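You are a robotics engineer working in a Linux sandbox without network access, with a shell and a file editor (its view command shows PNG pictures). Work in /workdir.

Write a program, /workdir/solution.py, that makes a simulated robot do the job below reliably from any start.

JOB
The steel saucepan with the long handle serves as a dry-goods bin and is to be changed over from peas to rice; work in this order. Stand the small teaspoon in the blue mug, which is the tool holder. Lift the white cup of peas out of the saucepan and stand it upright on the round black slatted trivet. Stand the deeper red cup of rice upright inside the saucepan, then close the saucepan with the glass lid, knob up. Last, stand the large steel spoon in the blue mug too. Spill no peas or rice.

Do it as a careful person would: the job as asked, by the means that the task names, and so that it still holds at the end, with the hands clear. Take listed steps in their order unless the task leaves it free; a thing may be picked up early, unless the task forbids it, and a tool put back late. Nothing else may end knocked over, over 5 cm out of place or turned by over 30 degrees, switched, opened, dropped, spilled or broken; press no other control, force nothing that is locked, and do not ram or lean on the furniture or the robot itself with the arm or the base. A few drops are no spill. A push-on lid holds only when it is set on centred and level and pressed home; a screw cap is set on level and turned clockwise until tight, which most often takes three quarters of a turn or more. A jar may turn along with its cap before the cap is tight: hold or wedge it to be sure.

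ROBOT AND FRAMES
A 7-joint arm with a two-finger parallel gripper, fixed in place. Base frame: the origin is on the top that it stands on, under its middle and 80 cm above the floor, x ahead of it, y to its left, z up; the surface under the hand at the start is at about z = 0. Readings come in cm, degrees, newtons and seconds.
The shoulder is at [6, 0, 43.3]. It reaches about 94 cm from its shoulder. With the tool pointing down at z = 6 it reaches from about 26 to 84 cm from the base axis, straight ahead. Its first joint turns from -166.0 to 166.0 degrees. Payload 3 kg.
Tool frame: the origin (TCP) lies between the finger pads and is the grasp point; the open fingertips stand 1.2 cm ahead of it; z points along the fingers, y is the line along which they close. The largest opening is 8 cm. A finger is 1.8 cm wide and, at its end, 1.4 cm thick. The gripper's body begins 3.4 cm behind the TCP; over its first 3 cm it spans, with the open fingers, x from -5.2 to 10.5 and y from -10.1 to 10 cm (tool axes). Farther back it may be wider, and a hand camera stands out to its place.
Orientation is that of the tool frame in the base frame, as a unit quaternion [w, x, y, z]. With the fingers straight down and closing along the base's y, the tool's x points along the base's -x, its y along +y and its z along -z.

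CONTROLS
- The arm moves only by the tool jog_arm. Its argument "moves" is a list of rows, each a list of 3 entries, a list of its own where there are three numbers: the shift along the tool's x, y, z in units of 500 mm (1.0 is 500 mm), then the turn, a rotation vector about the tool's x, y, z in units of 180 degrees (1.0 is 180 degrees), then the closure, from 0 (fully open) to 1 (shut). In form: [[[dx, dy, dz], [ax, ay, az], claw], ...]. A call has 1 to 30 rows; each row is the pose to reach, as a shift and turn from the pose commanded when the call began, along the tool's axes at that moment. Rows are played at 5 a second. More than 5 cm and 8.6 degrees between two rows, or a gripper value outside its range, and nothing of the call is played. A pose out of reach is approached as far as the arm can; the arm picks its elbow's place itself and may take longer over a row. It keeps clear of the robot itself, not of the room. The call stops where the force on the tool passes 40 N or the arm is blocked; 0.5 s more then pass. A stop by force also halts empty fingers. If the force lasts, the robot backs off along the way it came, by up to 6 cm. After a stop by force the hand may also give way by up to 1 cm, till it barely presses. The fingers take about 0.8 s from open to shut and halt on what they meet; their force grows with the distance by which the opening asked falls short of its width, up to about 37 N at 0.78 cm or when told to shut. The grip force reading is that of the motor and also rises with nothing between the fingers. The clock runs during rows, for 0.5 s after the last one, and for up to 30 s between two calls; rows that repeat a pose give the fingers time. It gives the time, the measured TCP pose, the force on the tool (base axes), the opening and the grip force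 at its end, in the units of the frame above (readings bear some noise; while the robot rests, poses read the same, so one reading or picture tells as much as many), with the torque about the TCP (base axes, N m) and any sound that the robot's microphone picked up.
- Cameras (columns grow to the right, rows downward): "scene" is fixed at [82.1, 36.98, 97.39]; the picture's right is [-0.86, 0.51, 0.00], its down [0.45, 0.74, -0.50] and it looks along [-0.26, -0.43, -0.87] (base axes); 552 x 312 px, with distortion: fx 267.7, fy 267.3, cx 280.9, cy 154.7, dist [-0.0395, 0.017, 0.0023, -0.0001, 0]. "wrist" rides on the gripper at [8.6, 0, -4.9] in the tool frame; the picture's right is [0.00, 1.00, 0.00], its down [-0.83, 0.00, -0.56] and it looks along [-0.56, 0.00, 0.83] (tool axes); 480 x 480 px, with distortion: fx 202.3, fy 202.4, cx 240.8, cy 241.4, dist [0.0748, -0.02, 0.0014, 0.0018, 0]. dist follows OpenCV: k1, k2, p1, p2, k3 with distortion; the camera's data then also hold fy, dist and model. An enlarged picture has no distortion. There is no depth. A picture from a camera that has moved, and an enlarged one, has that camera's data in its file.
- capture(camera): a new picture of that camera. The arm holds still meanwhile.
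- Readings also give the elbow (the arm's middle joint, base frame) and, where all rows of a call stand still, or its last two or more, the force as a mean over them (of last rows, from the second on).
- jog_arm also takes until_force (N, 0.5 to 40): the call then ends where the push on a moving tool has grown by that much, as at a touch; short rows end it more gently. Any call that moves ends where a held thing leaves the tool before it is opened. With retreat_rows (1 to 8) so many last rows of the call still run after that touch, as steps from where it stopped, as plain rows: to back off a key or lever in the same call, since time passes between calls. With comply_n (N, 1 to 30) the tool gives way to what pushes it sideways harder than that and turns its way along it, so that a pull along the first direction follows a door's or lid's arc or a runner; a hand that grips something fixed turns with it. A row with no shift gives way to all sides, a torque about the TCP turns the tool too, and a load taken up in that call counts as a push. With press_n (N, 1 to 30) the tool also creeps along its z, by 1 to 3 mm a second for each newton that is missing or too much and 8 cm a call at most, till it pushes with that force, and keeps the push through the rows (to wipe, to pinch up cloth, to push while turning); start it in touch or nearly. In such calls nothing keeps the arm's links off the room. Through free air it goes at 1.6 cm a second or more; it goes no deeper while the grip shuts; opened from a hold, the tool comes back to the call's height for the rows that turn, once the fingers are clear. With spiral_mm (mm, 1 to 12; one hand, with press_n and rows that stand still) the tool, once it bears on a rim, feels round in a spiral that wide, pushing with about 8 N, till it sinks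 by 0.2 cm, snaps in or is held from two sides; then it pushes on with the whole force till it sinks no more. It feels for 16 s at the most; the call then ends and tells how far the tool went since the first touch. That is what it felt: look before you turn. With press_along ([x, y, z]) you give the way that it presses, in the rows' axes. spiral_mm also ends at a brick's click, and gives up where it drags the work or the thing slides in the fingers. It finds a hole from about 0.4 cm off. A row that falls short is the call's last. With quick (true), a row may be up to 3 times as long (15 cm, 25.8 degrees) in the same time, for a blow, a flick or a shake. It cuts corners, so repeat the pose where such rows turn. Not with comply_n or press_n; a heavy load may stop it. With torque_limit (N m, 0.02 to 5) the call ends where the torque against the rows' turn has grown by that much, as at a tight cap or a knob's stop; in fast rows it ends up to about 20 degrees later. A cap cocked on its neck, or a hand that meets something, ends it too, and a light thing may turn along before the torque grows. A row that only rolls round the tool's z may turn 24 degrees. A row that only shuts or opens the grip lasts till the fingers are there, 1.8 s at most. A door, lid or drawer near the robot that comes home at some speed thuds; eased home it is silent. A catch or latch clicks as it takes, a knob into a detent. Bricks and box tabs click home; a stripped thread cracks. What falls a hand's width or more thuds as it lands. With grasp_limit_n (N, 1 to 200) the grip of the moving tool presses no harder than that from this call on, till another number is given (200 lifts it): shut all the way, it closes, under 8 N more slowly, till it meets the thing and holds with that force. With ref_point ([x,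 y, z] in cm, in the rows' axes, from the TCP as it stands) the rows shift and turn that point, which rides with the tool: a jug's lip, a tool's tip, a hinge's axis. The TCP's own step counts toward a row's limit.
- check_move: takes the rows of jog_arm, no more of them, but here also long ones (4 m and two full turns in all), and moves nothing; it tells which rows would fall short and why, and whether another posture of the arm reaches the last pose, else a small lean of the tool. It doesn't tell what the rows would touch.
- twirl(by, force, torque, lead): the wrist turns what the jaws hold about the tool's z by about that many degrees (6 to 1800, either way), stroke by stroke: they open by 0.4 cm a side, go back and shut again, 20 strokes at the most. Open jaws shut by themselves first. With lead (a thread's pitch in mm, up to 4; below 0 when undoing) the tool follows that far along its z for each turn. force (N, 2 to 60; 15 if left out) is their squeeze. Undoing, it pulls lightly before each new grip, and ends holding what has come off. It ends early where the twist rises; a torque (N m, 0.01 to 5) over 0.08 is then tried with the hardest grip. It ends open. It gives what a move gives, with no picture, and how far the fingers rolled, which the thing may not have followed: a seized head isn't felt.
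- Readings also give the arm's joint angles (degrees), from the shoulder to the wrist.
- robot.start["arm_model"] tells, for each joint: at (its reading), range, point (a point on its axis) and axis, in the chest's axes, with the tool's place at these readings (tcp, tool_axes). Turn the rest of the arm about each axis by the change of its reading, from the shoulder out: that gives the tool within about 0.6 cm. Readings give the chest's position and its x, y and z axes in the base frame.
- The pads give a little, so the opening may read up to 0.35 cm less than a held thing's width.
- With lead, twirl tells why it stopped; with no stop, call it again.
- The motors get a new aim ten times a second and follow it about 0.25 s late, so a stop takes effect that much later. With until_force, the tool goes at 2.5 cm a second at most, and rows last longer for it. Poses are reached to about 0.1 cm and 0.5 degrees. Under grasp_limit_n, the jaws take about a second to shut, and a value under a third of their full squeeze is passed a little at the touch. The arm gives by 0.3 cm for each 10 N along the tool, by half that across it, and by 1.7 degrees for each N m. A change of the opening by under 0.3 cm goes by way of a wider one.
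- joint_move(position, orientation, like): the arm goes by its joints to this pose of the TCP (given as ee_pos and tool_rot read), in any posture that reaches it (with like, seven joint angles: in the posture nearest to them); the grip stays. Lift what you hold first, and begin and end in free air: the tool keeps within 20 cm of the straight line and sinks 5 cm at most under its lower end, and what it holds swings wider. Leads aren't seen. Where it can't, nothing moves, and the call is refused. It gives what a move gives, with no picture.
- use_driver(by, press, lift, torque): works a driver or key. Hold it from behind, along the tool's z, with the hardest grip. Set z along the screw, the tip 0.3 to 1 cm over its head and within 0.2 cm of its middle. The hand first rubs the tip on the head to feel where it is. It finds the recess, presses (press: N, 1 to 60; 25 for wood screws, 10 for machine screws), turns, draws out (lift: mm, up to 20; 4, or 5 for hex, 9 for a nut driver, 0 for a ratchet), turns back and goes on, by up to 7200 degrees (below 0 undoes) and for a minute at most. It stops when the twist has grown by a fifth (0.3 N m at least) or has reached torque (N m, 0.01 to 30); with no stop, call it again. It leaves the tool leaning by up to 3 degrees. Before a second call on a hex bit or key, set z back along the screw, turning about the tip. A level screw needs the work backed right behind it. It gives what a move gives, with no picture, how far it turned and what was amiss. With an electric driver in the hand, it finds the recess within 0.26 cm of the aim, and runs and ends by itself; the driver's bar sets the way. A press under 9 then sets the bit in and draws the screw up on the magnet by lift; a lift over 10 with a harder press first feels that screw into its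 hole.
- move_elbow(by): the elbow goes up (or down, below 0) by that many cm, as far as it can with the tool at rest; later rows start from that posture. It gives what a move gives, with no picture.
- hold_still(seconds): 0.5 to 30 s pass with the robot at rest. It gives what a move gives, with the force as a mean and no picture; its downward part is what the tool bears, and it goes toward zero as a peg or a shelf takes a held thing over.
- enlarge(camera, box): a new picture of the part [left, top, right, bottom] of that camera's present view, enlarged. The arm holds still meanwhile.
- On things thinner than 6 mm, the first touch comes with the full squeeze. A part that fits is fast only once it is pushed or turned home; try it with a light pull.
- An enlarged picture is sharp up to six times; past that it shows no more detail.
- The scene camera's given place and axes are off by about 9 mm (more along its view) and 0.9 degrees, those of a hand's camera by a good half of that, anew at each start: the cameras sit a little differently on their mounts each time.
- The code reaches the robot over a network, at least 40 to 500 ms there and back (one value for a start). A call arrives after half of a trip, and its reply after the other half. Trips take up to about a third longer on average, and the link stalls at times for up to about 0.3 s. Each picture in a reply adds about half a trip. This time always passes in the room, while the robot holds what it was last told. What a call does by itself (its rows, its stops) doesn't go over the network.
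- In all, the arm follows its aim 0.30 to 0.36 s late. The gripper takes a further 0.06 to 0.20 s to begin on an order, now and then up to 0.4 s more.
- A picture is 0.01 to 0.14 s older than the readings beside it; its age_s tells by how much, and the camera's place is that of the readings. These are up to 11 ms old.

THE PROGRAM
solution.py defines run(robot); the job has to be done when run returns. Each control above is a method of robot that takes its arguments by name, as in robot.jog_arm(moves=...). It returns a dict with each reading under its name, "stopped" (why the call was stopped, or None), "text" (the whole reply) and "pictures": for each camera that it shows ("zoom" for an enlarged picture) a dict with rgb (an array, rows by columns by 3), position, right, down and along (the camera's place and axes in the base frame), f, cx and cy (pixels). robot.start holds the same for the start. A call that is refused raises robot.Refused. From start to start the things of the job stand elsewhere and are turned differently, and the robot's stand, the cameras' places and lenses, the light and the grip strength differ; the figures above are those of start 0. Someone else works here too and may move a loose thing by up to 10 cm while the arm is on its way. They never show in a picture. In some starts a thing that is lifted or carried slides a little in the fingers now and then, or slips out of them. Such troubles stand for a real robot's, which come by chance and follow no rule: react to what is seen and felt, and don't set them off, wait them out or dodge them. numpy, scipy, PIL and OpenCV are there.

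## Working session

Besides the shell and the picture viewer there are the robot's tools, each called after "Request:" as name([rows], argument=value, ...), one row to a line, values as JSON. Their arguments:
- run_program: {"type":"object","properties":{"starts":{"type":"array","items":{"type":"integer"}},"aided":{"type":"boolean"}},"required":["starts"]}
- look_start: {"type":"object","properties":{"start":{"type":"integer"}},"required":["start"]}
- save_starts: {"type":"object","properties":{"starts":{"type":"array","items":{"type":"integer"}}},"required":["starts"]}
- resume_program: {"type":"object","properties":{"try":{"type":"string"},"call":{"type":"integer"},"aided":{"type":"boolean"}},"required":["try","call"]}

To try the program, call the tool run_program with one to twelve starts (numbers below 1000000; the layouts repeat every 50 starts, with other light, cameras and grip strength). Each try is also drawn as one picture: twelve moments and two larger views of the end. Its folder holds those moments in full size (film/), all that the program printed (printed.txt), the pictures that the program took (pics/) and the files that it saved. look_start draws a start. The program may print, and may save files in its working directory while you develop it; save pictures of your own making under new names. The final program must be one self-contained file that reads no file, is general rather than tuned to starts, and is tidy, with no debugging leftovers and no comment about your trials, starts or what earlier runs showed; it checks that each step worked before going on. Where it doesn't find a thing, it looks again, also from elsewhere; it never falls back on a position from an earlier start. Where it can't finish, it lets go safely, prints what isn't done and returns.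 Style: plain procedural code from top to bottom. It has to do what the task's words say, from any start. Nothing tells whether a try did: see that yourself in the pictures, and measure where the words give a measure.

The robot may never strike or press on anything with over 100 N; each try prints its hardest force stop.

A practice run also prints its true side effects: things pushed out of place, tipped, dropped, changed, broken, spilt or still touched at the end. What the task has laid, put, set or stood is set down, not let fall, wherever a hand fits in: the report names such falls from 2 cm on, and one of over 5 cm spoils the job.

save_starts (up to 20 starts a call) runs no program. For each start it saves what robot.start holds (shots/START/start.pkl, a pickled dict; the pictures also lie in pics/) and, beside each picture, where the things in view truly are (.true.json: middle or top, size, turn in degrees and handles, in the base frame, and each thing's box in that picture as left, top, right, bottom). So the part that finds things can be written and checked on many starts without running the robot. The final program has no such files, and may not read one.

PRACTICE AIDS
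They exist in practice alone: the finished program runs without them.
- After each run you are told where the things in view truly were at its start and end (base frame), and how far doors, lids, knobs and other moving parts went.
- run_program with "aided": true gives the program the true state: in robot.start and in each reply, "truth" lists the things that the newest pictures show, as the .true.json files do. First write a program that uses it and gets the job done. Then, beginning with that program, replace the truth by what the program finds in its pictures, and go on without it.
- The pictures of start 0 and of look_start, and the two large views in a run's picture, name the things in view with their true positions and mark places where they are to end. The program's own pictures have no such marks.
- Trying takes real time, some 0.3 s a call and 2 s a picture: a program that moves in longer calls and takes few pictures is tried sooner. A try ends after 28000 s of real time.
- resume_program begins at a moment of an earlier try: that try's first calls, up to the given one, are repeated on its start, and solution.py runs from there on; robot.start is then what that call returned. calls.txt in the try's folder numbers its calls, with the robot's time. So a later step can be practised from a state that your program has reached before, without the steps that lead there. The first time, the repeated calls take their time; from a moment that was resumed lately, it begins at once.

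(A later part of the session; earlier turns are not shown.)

Request:
run_program(starts=[72,76,63,56,60,86,88,84,65,50,51,89], aided=true)

```text
start 72: the program ran to its end; ended at 1059 s after 505 calls; force stops 0; side effects: none; picture: runs/071_start72/film.png
truly, at the start (base frame, cm): teaspoon middle [65.3, 9.7, 0.7], turned -142.0 degrees; mug middle [80.0, -22.8, 4.8], turned -90.0 degrees; cup of peas middle [62.0, -19.0, 4.3], turned 180.0 degrees; trivet middle [24.9, 5.4, 0.9], turned 11.0 degrees; cup of rice middle [46.0, -26.0, 4.3], turned 162.0 degrees; saucepan middle [62.0, -27.3, 4.9], turned -90.0 degrees; saucepan lid middle [107.6, 1.8, 2.9], turned 1.0 degrees; spoon middle [82.4, -4.4, 0.9], turned 163.0 degrees; quail egg middle [24.7, -42.7, 18.5], turned -31.0 degrees; quail egg middle [22.2, -40.8, 18.1], turned -32.0 degrees; quail egg middle [21.8, -45.9, 20.0], turned 25.0 degrees; aluminium pot middle [20.0, -41.5, 18.4], turned 180.0 degrees; skimmer middle [11.3, -38.5, 24.2], turned 149.0 degrees; quail egg middle [19.6, -44.6, 19.0], turned -111.0 degrees; quail egg middle [23.9, -46.0, 18.0], turned -51.0 degrees; quail egg middle [22.0, -43.7, 17.5], turned -151.0 degrees
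truly, at the end (base frame, cm): teaspoon middle [78.7, -18.7, 7.4], turned -61.0 degrees; mug middle [80.0, -22.8, 4.8], turned -90.0 degrees; cup of peas middle [26.0, 5.4, 5.6], turned 105.0 degrees; trivet middle [24.9, 5.4, 0.9], turned 11.0 degrees; cup of rice middle [61.9, -19.1, 4.8], turned 176.0 degrees; saucepan middle [62.0, -27.3, 4.9], turned -90.0 degrees; saucepan lid middle [61.6, -19.1, 12.0], turned 8.0 degrees; spoon middle [77.7, -20.4, 8.5], turned -19.0 degrees; garlic bulb middle [93.0, -21.0, 4.4], turned -160.0 degrees; mortar middle [80.0, -38.0, 4.3], turned 180.0 degrees; carrot middle [103.0, -31.0, 3.4], turned -172.0 degrees; wooden board middle [103.0, -25.0, 0.9], turned -178.0 degrees; peeled quail egg middle [93.8, -43.3, 1.7], turned 0.0 degrees; steel bowl middle [70.0, -52.0, 4.3], turned 180.0 degrees; peeled quail egg middle [93.8, -46.8, 1.7], turned -17.0 degrees; peeled quail egg middle [98.2, -43.3, 1.7], turned -162.0 degrees
truly, parts that move: right pot cupboard door turns from 0 (shut) to 108 (open) degrees: 0 at the start, 0 to 0 on the way, 0 at the end; left burner knob turns from 0 (shut) to 160 (open) degrees: 0 at the start, 0 to 0 on the way, 0 at the end; top counter unit drawer slides from 0 (shut) to 475 (open) mm: 0 at the start, 0 to 0 on the way, 0 at the end; left pot cupboard door turns from 0 (shut) to 108 (open) degrees: 0 at the start, 0 to 0 on the way, 0 at the end

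start 76: the program ran to its end; ended at 388 s after 216 calls; force stops 1, the hardest at 40 N; side effects: none; picture: runs/071_start76/film.png
truly, at the start (base frame, cm): teaspoon middle [50.7, 8.1, 0.7], turned 10.0 degrees; mug middle [71.3, -22.6, 4.8], turned 91.0 degrees; cup of peas middle [57.0, -19.0, 4.3], turned 180.0 degrees; trivet middle [25.9, 3.4, 0.9], turned -23.0 degrees; cup of rice middle [39.3, -23.2, 4.3], turned -23.0 degrees; saucepan middle [57.0, -27.3, 4.9], turned -90.0 degrees; saucepan lid middle [91.7, -1.3, 2.9], turned 6.0 degrees; spoon middle [72.2, 2.4, 0.9], turned 74.0 degrees; quail egg middle [19.7, -42.7, 18.5], turned -31.0 degrees; quail egg middle [17.2, -40.8, 18.1], turned -32.0 degrees; aluminium pot middle [15.0, -41.5, 18.4], turned -180.0 degrees; quail egg middle [16.8, -45.9, 20.0], turned 25.0 degrees; quail egg middle [17.1, -43.7, 17.5], turned -151.0 degrees; quail egg middle [19.0, -46.0, 18.0], turned -51.0 degrees; quail egg middle [14.4, -41.9, 17.7], turned 29.0 degrees; quail egg middle [14.6, -44.5, 19.0], turned -111.0 degrees
truly, at the end (base frame, cm): teaspoon middle [68.8, -23.5, 7.4], turned -22.0 degrees; mug middle [71.3, -22.6, 4.8], turned 91.0 degrees; cup of peas middle [26.6, 3.3, 5.6], turned 105.0 degrees; trivet middle [25.9, 3.4, 0.9], turned -22.0 degrees; cup of rice middle [57.1, -18.9, 4.8], turned -10.0 degrees; saucepan middle [57.0, -27.3, 4.9], turned -90.0 degrees; saucepan lid middle [57.1, -19.2, 12.0], turned 9.0 degrees; spoon middle [68.9, -23.6, 9.6], turned -22.0 degrees; mortar middle [75.0, -38.0, 4.3], turned 180.0 degrees; garlic bulb middle [88.0, -21.0, 4.4], turned -160.0 degrees; steel bowl middle [65.0, -52.0, 4.3], turned 180.0 degrees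; carrot middle [98.0, -31.0, 3.4], turned -172.0 degrees; peeled quail egg middle [88.8, -43.3, 1.7], turned 0.0 degrees; wooden board middle [98.0, -25.0, 0.9], turned -178.0 degrees; peeled quail egg middle [88.8, -46.7, 1.7], turned -17.0 degrees; peeled quail egg middle [93.2, -43.3, 1.7], turned -162.0 degrees
truly, parts that move: left burner knob turns from 0 (shut) to 160 (open) degrees: 0 at the start, 0 to 0 on the way, 0 at the end
Trouble: the fingers have lost the teaspoon.

start 63: the program ran to its end; ended at 423 s after 186 calls; force stops 0; side effects: none; picture: runs/071_start63/film.png
truly, at the start (base frame, cm): teaspoon middle [79.3, 5.7, 0.7], turned 79.0 degrees; mug middle [75.0, -22.8, 4.8], turned -90.0 degrees; cup of peas middle [57.0, -19.0, 4.3], turned 180.0 degrees; trivet middle [26.2, 2.5, 0.9], turned -90.0 degrees; cup of rice middle [41.7, -33.6, 4.3], turned 179.0 degrees; saucepan middle [57.0, -27.3, 4.9], turned -90.0 degrees; saucepan lid middle [96.5, 4.0, 2.9], turned -19.0 degrees; spoon middle [56.9, 3.4, 0.9], turned -50.0 degrees
truly, at the end (base frame, cm): mug middle [75.0, -22.8, 4.8], turned -90.0 degrees; cup of peas middle [26.6, 2.2, 5.6], turned 105.0 degrees; trivet middle [26.2, 2.5, 0.9], turned -90.0 degrees; cup of rice middle [57.1, -19.0, 4.8], turned -146.0 degrees; saucepan middle [57.0, -27.3, 4.9], turned -90.0 degrees; saucepan lid middle [57.0, -19.0, 12.0], turned -35.0 degrees; spoon middle [72.7, -20.4, 8.9], turned -18.0 degrees; garlic bulb middle [88.0, -21.0, 4.4], turned -160.0 degrees; mortar middle [75.0, -38.0, 4.3], turned 180.0 degrees; carrot middle [98.0, -31.0, 3.4], turned -172.0 degrees; wooden board middle [98.0, -25.0, 0.9], turned -178.0 degrees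; peeled quail egg middle [88.8, -43.3, 1.7], turned 0.0 degrees; steel bowl middle [65.0, -52.0, 4.3], turned 180.0 degrees; peeled quail egg middle [88.8, -46.8, 1.7], turned -17.0 degrees; peeled quail egg middle [93.2, -43.3, 1.7], turned -162.0 degrees; yellow dish middle [91.0, -45.0, 1.5], turned 180.0 degrees
truly, parts that move: left pot cupboard door turns from 0 (shut) to 108 (open) degrees: 0 at the start, 0 to 0 on the way, 0 at the end; left burner knob turns from 0 (shut) to 160 (open) degrees: 0 at the start, 0 to 0 on the way, 0 at the end; top counter unit drawer slides from 0 (shut) to 475 (open) mm: 0 at the start, 0 to 0 on the way, 0 at the end; right pot cupboard door turns from 0 (shut) to 108 (open) degrees: 0 at the start, 0 to 0 on the way, 0 at the end

start 56: the program ran to its end; ended at 393 s after 204 calls; force stops 0; side effects: none; picture: runs/071_start56/film.png
truly, at the start (base frame, cm): teaspoon middle [60.9, 8.6, 0.7], turned 43.0 degrees; mug middle [75.7, -19.5, 4.8], turned -87.0 degrees; cup of peas middle [57.0, -19.0, 4.3], turned 180.0 degrees; trivet middle [26.7, 0.7, 0.9], turned -83.0 degrees; cup of rice middle [41.6, -18.1, 4.3], turned 84.0 degrees; saucepan middle [57.0, -27.3, 4.9], turned -90.0 degrees; saucepan lid middle [98.1, 0.8, 2.9], turned 109.0 degrees; spoon middle [66.1, -5.4, 0.9], turned -5.0 degrees; left burner knob middle [15.0, -18.9, 5.1], turned to 0.0 degrees (shut 0.0, open 160.0); aluminium pot middle [15.0, -41.5, 18.4], turned -180.0 degrees
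truly, at the end (base frame, cm): teaspoon middle [72.9, -17.1, 7.4], turned -15.0 degrees; mug middle [75.7, -19.5, 4.8], turned -87.0 degrees; cup of peas middle [26.8, 0.6, 5.6], turned 90.0 degrees; trivet middle [26.7, 0.7, 0.9], turned -83.0 degrees; cup of rice middle [56.9, -19.1, 4.8], turned 99.0 degrees; saucepan middle [57.0, -27.3, 4.9], turned -90.0 degrees; saucepan lid middle [56.9, -19.1, 12.0], turned 109.0 degrees; spoon middle [73.3, -17.0, 9.5], turned -16.0 degrees; garlic bulb middle [88.0, -21.0, 4.4], turned -160.0 degrees; mortar middle [75.0, -38.0, 4.3], turned 180.0 degrees; carrot middle [98.0, -31.0, 3.4], turned -172.0 degrees; wooden board middle [98.0, -25.0, 0.9], turned -178.0 degrees; peeled quail egg middle [88.8, -43.3, 1.7], turned 0.0 degrees; peeled quail egg middle [93.2, -43.3, 1.7], turned -162.0 degrees; peeled quail egg middle [88.8, -46.7, 1.7], turned -17.0 degrees; onion middle [108.0, -20.0, 5.7], turned -180.0 degrees
truly, parts that move: left burner knob turns from 0 (shut) to 160 (open) degrees: 0 at the start, 0 to 0 on the way, 0 at the end; right pot cupboard door turns from 0 (shut) to 108 (open) degrees: 0 at the start, 0 to 0 on the way, 0 at the end; left pot cupboard door turns from 0 (shut) to 108 (open) degrees: 0 at the start, 0 to 0 on the way, 0 at the end

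start 60: the program ran to its end; ended at 410 s after 225 calls; force stops 1, the hardest at 40 N; side effects: none; picture: runs/071_start60/film.png
truly, at the start (base frame, cm): teaspoon middle [81.6, -0.4, 0.7], turned -116.0 degrees; mug middle [68.0, -22.0, 4.8], turned 93.0 degrees; cup of peas middle [52.0, -19.0, 4.3], turned 180.0 degrees; trivet middle [26.8, 1.4, 0.9], turned 151.0 degrees; cup of rice middle [34.4, -20.6, 4.3], turned 69.0 degrees; saucepan middle [52.0, -27.3, 4.9], turned -90.0 degrees; saucepan lid middle [99.1, 5.1, 2.9], turned 170.0 degrees; spoon middle [60.1, -4.8, 0.9], turned 11.0 degrees
truly, at the end (base frame, cm): teaspoon middle [67.4, -21.3, 7.3], turned -83.0 degrees; mug middle [68.0, -22.0, 4.8], turned 93.0 degrees; cup of peas middle [27.0, 1.3, 5.6], turned 89.0 degrees; trivet middle [26.8, 1.4, 0.9], turned 151.0 degrees; cup of rice middle [51.7, -18.8, 4.8], turned 80.0 degrees; saucepan middle [52.0, -27.3, 4.9], turned -90.0 degrees; saucepan lid middle [51.9, -19.3, 12.0], turned 157.0 degrees; spoon middle [66.1, -22.5, 8.5], turned -26.0 degrees; mortar middle [70.0, -38.0, 4.3], turned 180.0 degrees; garlic bulb middle [83.0, -21.0, 4.4], turned -160.0 degrees; carrot middle [93.0, -31.0, 3.4], turned -172.0 degrees; steel bowl middle [60.0, -52.0, 4.3], turned 180.0 degrees; peeled quail egg middle [83.8, -43.3, 1.7], turned 0.0 degrees; wooden board middle [93.0, -25.0, 0.9], turned -178.0 degrees; peeled quail egg middle [83.8, -46.8, 1.7], turned -17.0 degrees; peeled quail egg middle [88.2, -43.3, 1.7], turned -162.0 degrees
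truly, parts that move: left pot cupboard door turns from 0 (shut) to 108 (open) degrees: 0 at the start, 0 to 0 on the way, 0 at the end; left burner knob turns from 0 (shut) to 160 (open) degrees: 0 at the start, 0 to 0 on the way, 0 at the end; right pot cupboard door turns from 0 (shut) to 108 (open) degrees: 0 at the start, 0 to 0 on the way, 0 at the end

start 86: the program ran to its end; ended at 930 s after 449 calls; force stops 0; side effects: none; picture: runs/071_start86/film.png
truly, at the start (base frame, cm): teaspoon middle [75.7, 9.8, 0.7], turned -158.0 degrees; mug middle [85.0, -22.8, 4.8], turned -90.0 degrees; cup of peas middle [67.0, -19.0, 4.3], turned 180.0 degrees; trivet middle [26.8, 1.6, 0.9], turned -105.0 degrees; cup of rice middle [49.9, -24.4, 4.3], turned -20.0 degrees; saucepan middle [67.0, -27.4, 4.9], turned -90.0 degrees; saucepan lid middle [102.5, 2.8, 2.9], turned -96.0 degrees; spoon middle [55.9, 2.3, 0.9], turned -119.0 degrees; skimmer middle [16.3, -38.5, 24.2], turned 149.0 degrees; quail egg middle [27.2, -40.8, 18.1], turned -32.0 degrees; quail egg middle [29.7, -42.7, 18.5], turned -31.0 degrees; aluminium pot middle [25.0, -41.5, 18.4], turned 180.0 degrees; quail egg middle [26.8, -45.9, 20.0], turned 25.0 degrees; quail egg middle [24.6, -44.6, 19.0], turned -111.0 degrees; quail egg middle [24.4, -41.9, 17.7], turned 29.0 degrees; quail egg middle [22.8, -46.3, 20.3], turned -171.0 degrees
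truly, at the end (base frame, cm): teaspoon middle [82.3, -20.4, 7.4], turned -15.0 degrees; mug middle [85.0, -22.8, 4.8], turned -90.0 degrees; cup of peas middle [27.0, 1.4, 5.6], turned 105.0 degrees; trivet middle [26.8, 1.6, 0.9], turned -105.0 degrees; cup of rice middle [67.1, -19.1, 4.8], turned -6.0 degrees; saucepan middle [67.0, -27.4, 4.9], turned -90.0 degrees; saucepan lid middle [67.0, -19.1, 12.0], turned -67.0 degrees; spoon middle [82.5, -20.4, 9.6], turned -15.0 degrees; garlic bulb middle [98.0, -21.0, 4.4], turned -160.0 degrees; mortar middle [85.0, -38.0, 4.3], turned 180.0 degrees; carrot middle [108.0, -31.0, 3.4], turned -172.0 degrees; wooden board middle [108.0, -25.0, 0.9], turned -178.0 degrees; peeled quail egg middle [98.8, -43.3, 1.7], turned 0.0 degrees; steel bowl middle [75.0, -52.0, 4.3], turned 180.0 degrees; peeled quail egg middle [98.8, -46.8, 1.7], turned -17.0 degrees; peeled quail egg middle [103.2, -43.3, 1.7], turned -162.0 degrees
truly, parts that move: left burner knob turns from 0 (shut) to 160 (open) degrees: 0 at the start, 0 to 0 on the way, 0 at the end; right pot cupboard door turns from 0 (shut) to 108 (open) degrees: 0 at the start, 0 to 0 on the way, 0 at the end; left pot cupboard door turns from 0 (shut) to 108 (open) degrees: 0 at the start, 0 to 0 on the way, 0 at the end; top counter unit drawer slides from 0 (shut) to 475 (open) mm: 0 at the start, 0 to 0 on the way, 0 at the end; second counter unit drawer slides from 0 (shut) to 475 (open) mm: 0 at the start, 0 to 0 on the way, 0 at the end

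start 88: the program ran to its end; ended at 398 s after 204 calls; force stops 0; side effects: none; picture: runs/071_start88/film.png
truly, at the start (base frame, cm): teaspoon middle [73.0, 7.2, 0.7], turned 98.0 degrees; mug middle [73.6, -21.5, 4.8], turned -3.0 degrees; cup of peas middle [57.0, -19.0, 4.3], turned 180.0 degrees; trivet middle [26.4, -5.1, 0.9], turned 142.0 degrees; cup of rice middle [39.3, -29.9, 4.3], turned 70.0 degrees; saucepan middle [57.0, -27.3, 4.9], turned -90.0 degrees; saucepan lid middle [93.8, 5.0, 2.9], turned -142.0 degrees; spoon middle [54.5, 7.7, 0.9], turned 25.0 degrees
truly, at the end (base frame, cm): teaspoon middle [69.4, -20.5, 7.3], turned -18.0 degrees; mug middle [73.6, -21.5, 4.8], turned -3.0 degrees; cup of peas middle [26.2, -5.2, 5.6], turned 17.0 degrees; trivet middle [26.4, -5.1, 0.9], turned 142.0 degrees; cup of rice middle [57.1, -18.9, 4.8], turned 102.0 degrees; saucepan middle [57.0, -27.3, 4.9], turned -90.0 degrees; saucepan lid middle [57.0, -19.1, 12.0], turned -156.0 degrees; spoon middle [69.4, -20.8, 9.4], turned -18.0 degrees; mortar middle [75.0, -38.0, 4.3], turned 180.0 degrees; garlic bulb middle [88.0, -21.0, 4.4], turned -160.0 degrees; carrot middle [98.0, -31.0, 3.4], turned -172.0 degrees; steel bowl middle [65.0, -52.0, 4.3], turned 180.0 degrees; peeled quail egg middle [88.8, -43.3, 1.7], turned 0.0 degrees; wooden board middle [98.0, -25.0, 0.9], turned -178.0 degrees; peeled quail egg middle [88.8, -46.8, 1.7], turned -17.0 degrees; peeled quail egg middle [93.2, -43.3, 1.7], turned -162.0 degrees
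truly, parts that move: left burner knob turns from 0 (shut) to 160 (open) degrees: 0 at the start, 0 to 0 on the way, 0 at the end
Trouble: the teaspoon has moved.

start 84: the program ran to its end; ended at 425 s after 204 calls; force stops 0; side effects: none; picture: runs/071_start84/film.png
truly, at the start (base frame, cm): teaspoon middle [74.1, 5.2, 0.7], turned 84.0 degrees; mug middle [80.0, -22.8, 4.8], turned -90.0 degrees; cup of peas middle [62.0, -19.0, 4.3], turned 180.0 degrees; trivet middle [26.8, 4.9, 0.9], turned 44.0 degrees; cup of rice middle [45.8, -11.5, 4.3], turned 1.0 degrees; saucepan middle [62.0, -27.3, 4.9], turned -90.0 degrees; saucepan lid middle [96.9, 1.9, 2.9], turned 77.0 degrees; spoon middle [60.8, 5.8, 0.9], turned 95.0 degrees
truly, at the end (base frame, cm): teaspoon middle [78.2, -20.5, 6.8], turned -22.0 degrees; mug middle [80.0, -22.8, 4.8], turned -90.0 degrees; cup of peas middle [27.1, 4.9, 5.6], turned 105.0 degrees; trivet middle [26.8, 4.9, 0.9], turned 44.0 degrees; cup of rice middle [61.9, -19.0, 4.8], turned 0.0 degrees; saucepan middle [62.0, -27.3, 4.9], turned -90.0 degrees; saucepan lid middle [62.1, -19.1, 12.0], turned 65.0 degrees; spoon middle [77.7, -21.0, 8.5], turned -8.0 degrees; garlic bulb middle [93.0, -21.0, 4.4], turned -160.0 degrees; mortar middle [80.0, -38.0, 4.3], turned 180.0 degrees; carrot middle [103.0, -31.0, 3.4], turned -172.0 degrees; wooden board middle [103.0, -25.0, 0.9], turned -178.0 degrees; peeled quail egg middle [93.8, -43.3, 1.7], turned 0.0 degrees; steel bowl middle [70.0, -52.0, 4.3], turned 180.0 degrees; peeled quail egg middle [93.8, -46.8, 1.7], turned -17.0 degrees; peeled quail egg middle [98.2, -43.3, 1.7], turned -162.0 degrees
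truly, parts that move: left burner knob turns from 0 (shut) to 160 (open) degrees: 0 at the start, 0 to 0 on the way, 0 at the end

start 65: the program ran to its end; ended at 1071 s after 500 calls; force stops 2, the hardest at 40 N; side effects: none; picture: runs/071_start65/film.png
truly, at the start (base frame, cm): teaspoon middle [54.9, 0.2, 0.7], turned -4.0 degrees; mug middle [64.0, -19.5, 4.8], turned 83.0 degrees; cup of peas middle [47.0, -19.0, 4.3], turned 180.0 degrees; trivet middle [26.8, 6.0, 0.9], turned 91.0 degrees; cup of rice middle [29.4, -23.8, 4.3], turned -30.0 degrees; saucepan middle [47.0, -27.3, 4.9], turned -90.0 degrees; saucepan lid middle [85.4, 3.1, 2.9], turned -76.0 degrees; spoon middle [56.6, 9.0, 0.9], turned -7.0 degrees; mortar middle [65.0, -38.0, 4.3], turned 180.0 degrees; garlic bulb middle [78.0, -21.0, 4.4], turned -160.0 degrees
truly, at the end (base frame, cm): teaspoon middle [65.8, -22.1, 7.1], turned 159.0 degrees; mug middle [64.0, -19.5, 4.8], turned 83.0 degrees; cup of peas middle [27.1, 6.0, 5.6], turned 105.0 degrees; trivet middle [26.8, 6.0, 0.9], turned 91.0 degrees; cup of rice middle [47.0, -19.2, 4.8], turned 1.0 degrees; saucepan middle [47.0, -27.3, 4.9], turned -90.0 degrees; saucepan lid middle [47.0, -18.7, 12.0], turned -107.0 degrees; spoon middle [65.9, -23.0, 8.2], turned 142.0 degrees; garlic bulb middle [78.0, -21.0, 4.4], turned -160.0 degrees; mortar middle [65.0, -38.0, 4.3], turned 180.0 degrees; carrot middle [88.0, -31.0, 3.4], turned -172.0 degrees; wooden board middle [88.0, -25.0, 0.9], turned -178.0 degrees; peeled quail egg middle [78.8, -43.3, 1.7], turned 0.0 degrees; steel bowl middle [55.0, -52.0, 4.3], turned 180.0 degrees; peeled quail egg middle [78.8, -46.7, 1.7],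 turned -17.0 degrees; peeled quail egg middle [83.2, -43.3, 1.7], turned -162.0 degrees
truly, parts that move: left burner knob turns from 0 (shut) to 160 (open) degrees: 0 at the start, 0 to 0 on the way, 0 at the end
Trouble: the fingers have lost the large spoon.
Trouble: the fingers have lost the large spoon.
Trouble: the fingers have lost the large spoon.
Trouble: the fingers have lost the large spoon.
Trouble: the fingers have lost the large spoon.
Trouble: the fingers have lost the large spoon.
Trouble: the fingers have lost the large spoon.
Trouble: the hand finds no way to the large spoon.
Trouble: the hand finds no way to the large spoon.
Trouble: the fingers have lost the large spoon.
Trouble: the large spoon does not go down onto the mug's floor.
Trouble: the large spoon does not go down onto the mug's floor.

start 50: the program ran to its end; ended at 457 s after 210 calls; force stops 0; side effects: none; picture: runs/071_start50/film.png
truly, at the start (base frame, cm): teaspoon middle [70.4, -6.0, 0.7], turned -3.0 degrees; mug middle [83.8, -22.1, 4.8], turned -116.0 degrees; cup of peas middle [67.0, -19.0, 4.3], turned 180.0 degrees; trivet middle [28.8, 2.9, 0.9], turned -37.0 degrees; cup of rice middle [49.4, -23.4, 4.3], turned -65.0 degrees; saucepan middle [67.0, -27.4, 4.9], turned -90.0 degrees; saucepan lid middle [91.0, 5.1, 2.9], turned 97.0 degrees; spoon middle [65.5, 7.0, 0.9], turned 106.0 degrees; quail egg middle [29.7, -42.7, 18.5], turned -31.0 degrees; quail egg middle [27.2, -40.8, 18.1], turned -32.0 degrees; left burner knob middle [25.0, -18.9, 5.1], turned to 0.0 degrees (shut 0.0, open 160.0); aluminium pot middle [25.0, -41.5, 18.4], turned 180.0 degrees; quail egg middle [27.0, -43.7, 17.5], turned -151.0 degrees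; quail egg middle [24.4, -41.9, 17.7], turned 29.0 degrees; quail egg middle [28.9, -46.0, 18.0], turned -51.0 degrees; quail egg middle [26.8, -45.9, 20.0], turned 25.0 degrees
truly, at the end (base frame, cm): teaspoon middle [81.8, -19.7, 7.5], turned -14.0 degrees; mug middle [83.8, -22.1, 4.8], turned -116.0 degrees; trivet middle [28.8, 2.9, 0.9], turned -37.0 degrees; cup of rice middle [67.1, -18.7, 4.8], turned -47.0 degrees; saucepan middle [67.0, -27.3, 4.9], turned -90.0 degrees; saucepan lid middle [67.1, -19.0, 12.0], turned 97.0 degrees; spoon middle [88.0, -21.4, 9.0], turned 165.0 degrees; garlic bulb middle [98.0, -21.0, 4.4], turned -160.0 degrees; mortar middle [85.0, -38.0, 4.3], turned 180.0 degrees; carrot middle [108.0, -31.0, 3.4], turned -172.0 degrees; wooden board middle [108.0, -25.0, 0.9], turned -178.0 degrees; peeled quail egg middle [98.8, -43.3, 1.7], turned 0.0 degrees; steel bowl middle [75.0, -52.0, 4.3], turned 180.0 degrees; peeled quail egg middle [98.8, -46.8, 1.7], turned -17.0 degrees; peeled quail egg middle [103.2, -43.3, 1.7], turned -162.0 degrees; yellow dish middle [101.0, -45.0, 1.5], turned 180.0 degrees
truly, parts that move: left burner knob turns from 0 (shut) to 160 (open) degrees: 0 at the start, 0 to 0 on the way, 0 at the end
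Trouble: the teaspoon has moved.

start 51: the program ran to its end; ended at 358 s after 188 calls; force stops 0; side effects: none; picture: runs/071_start51/film.png
truly, at the start (base frame, cm): teaspoon middle [76.0, 4.2, 0.7], turned -95.0 degrees; mug middle [75.0, -22.8, 4.8], turned -90.0 degrees; cup of peas middle [57.0, -19.0, 4.3], turned 180.0 degrees; trivet middle [28.5, 0.3, 0.9], turned -131.0 degrees; cup of rice middle [40.6, -30.6, 4.3], turned 171.0 degrees; saucepan middle [57.0, -27.3, 4.9], turned -90.0 degrees; saucepan lid middle [90.8, 0.3, 2.9], turned 12.0 degrees; spoon middle [59.3, 4.5, 0.9], turned 143.0 degrees
truly, at the end (base frame, cm): teaspoon middle [72.4, -20.2, 7.4], turned -17.0 degrees; mug middle [75.0, -22.8, 4.8], turned -90.0 degrees; cup of peas middle [28.6, 0.4, 5.6], turned 91.0 degrees; trivet middle [28.5, 0.3, 0.9], turned -131.0 degrees; cup of rice middle [57.2, -18.7, 4.8], turned -172.0 degrees; saucepan middle [57.0, -27.3, 4.9], turned -90.0 degrees; saucepan lid middle [56.9, -19.1, 12.0], turned 12.0 degrees; spoon middle [72.7, -20.3, 9.6], turned -17.0 degrees; garlic bulb middle [88.0, -21.0, 4.4], turned -160.0 degrees; mortar middle [75.0, -38.0, 4.3], turned 180.0 degrees; carrot middle [98.0, -31.0, 3.4], turned -172.0 degrees; wooden board middle [98.0, -25.0, 0.9], turned -178.0 degrees; peeled quail egg middle [88.8, -43.3, 1.7], turned 0.0 degrees; steel bowl middle [65.0, -52.0, 4.3], turned 180.0 degrees; peeled quail egg middle [88.8, -46.8, 1.7], turned -17.0 degrees; peeled quail egg middle [93.2, -43.3, 1.7], turned -162.0 degrees
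truly, parts that move: left pot cupboard door turns from 0 (shut) to 108 (open) degrees: 0 at the start, 0 to 0 on the way, 0 at the end; left burner knob turns from 0 (shut) to 160 (open) degrees: 0 at the start, 0 to 0 on the way, 0 at the end

start 89: the program ran to its end; ended at 407 s after 185 calls; force stops 0; side effects: none; picture: runs/071_start89/film.png
truly, at the start (base frame, cm): teaspoon middle [70.1, 11.6, 0.7], turned 2.0 degrees; mug middle [79.3, -24.1, 4.8], turned -84.0 degrees; cup of peas middle [62.0, -19.0, 4.3], turned 180.0 degrees; trivet middle [26.5, -0.6, 0.9], turned -39.0 degrees; cup of rice middle [44.7, -21.7, 4.3], turned -80.0 degrees; saucepan middle [62.0, -27.3, 4.9], turned -90.0 degrees; saucepan lid middle [91.5, 3.0, 2.9], turned 144.0 degrees; spoon middle [52.8, 2.9, 0.9], turned -72.0 degrees; quail egg middle [24.7, -42.7, 18.5], turned -31.0 degrees; quail egg middle [21.8, -45.9, 20.0], turned 25.0 degrees; quail egg middle [23.9, -46.0, 18.0], turned -51.0 degrees; quail egg middle [22.2, -40.8, 18.1], turned -32.0 degrees; quail egg middle [22.0, -43.7, 17.5], turned -151.0 degrees; quail egg middle [19.6, -44.6, 19.0], turned -111.0 degrees; quail egg middle [21.7, -47.9, 18.0], turned -132.0 degrees; aluminium pot middle [20.0, -41.5, 18.4], turned 180.0 degrees
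truly, at the end (base frame, cm): teaspoon middle [76.5, -21.6, 7.4], turned -18.0 degrees; mug middle [79.3, -24.1, 4.8], turned -84.0 degrees; cup of peas middle [26.9, -0.7, 5.6], turned 90.0 degrees; trivet middle [26.5, -0.6, 0.9], turned -39.0 degrees; cup of rice middle [62.0, -18.9, 4.8], turned -64.0 degrees; saucepan middle [62.0, -27.3, 4.9], turned -90.0 degrees; saucepan lid middle [61.9, -18.9, 12.0], turned 144.0 degrees; spoon middle [76.7, -21.7, 9.6], turned -17.0 degrees; mortar middle [80.0, -38.0, 4.3], turned 180.0 degrees; garlic bulb middle [93.0, -21.0, 4.4], turned -160.0 degrees; carrot middle [103.0, -31.0, 3.4], turned -172.0 degrees; wooden board middle [103.0, -25.0, 0.9], turned -178.0 degrees; peeled quail egg middle [93.8, -43.3, 1.7], turned 0.0 degrees; steel bowl middle [70.0, -52.0, 4.3], turned 180.0 degrees; peeled quail egg middle [93.8, -46.8, 1.7], turned -17.0 degrees; peeled quail egg middle [98.2, -43.3, 1.7], turned -162.0 degrees
truly, parts that move: right pot cupboard door turns from 0 (shut) to 108 (open) degrees: 0 at the start, 0 to 0 on the way, 0 at the end; left burner knob turns from 0 (shut) to 160 (open) degrees: 0 at the start, 0 to 0 on the way, 0 at the end; top counter unit drawer slides from 0 (shut) to 475 (open) mm: 0 at the start, 0 to 0 on the way, 0 at the end; left pot cupboard door turns from 0 (shut) to 108 (open) degrees: 0 at the start, 0 to 0 on the way, 0 at the end
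```

```bash
cd /workdir; ls runs | tail -30; wc -l dev/parts/*
```

```text
068_start33
068_start36
068_start39
068_start9
069_start12
069_start15
069_start2
069_start22
069_start3
069_start31
069_start38
069_start7
070_start11
070_start17
070_start24
070_start26
070_start3
070_start30
071_start50
071_start51
071_start56
071_start60
071_start63
071_start65
071_start72
071_start76
071_start84
071_start86
071_start88
071_start89
  125 dev/parts/1_geometry.py
  166 dev/parts/2_vision.py
  244 dev/parts/3_arm.py
  193 dev/parts/4_find.py
  426 dev/parts/5_skills.py
  148 dev/parts/6_walk.py
   93 dev/parts/7_run.py
 1395 total
```

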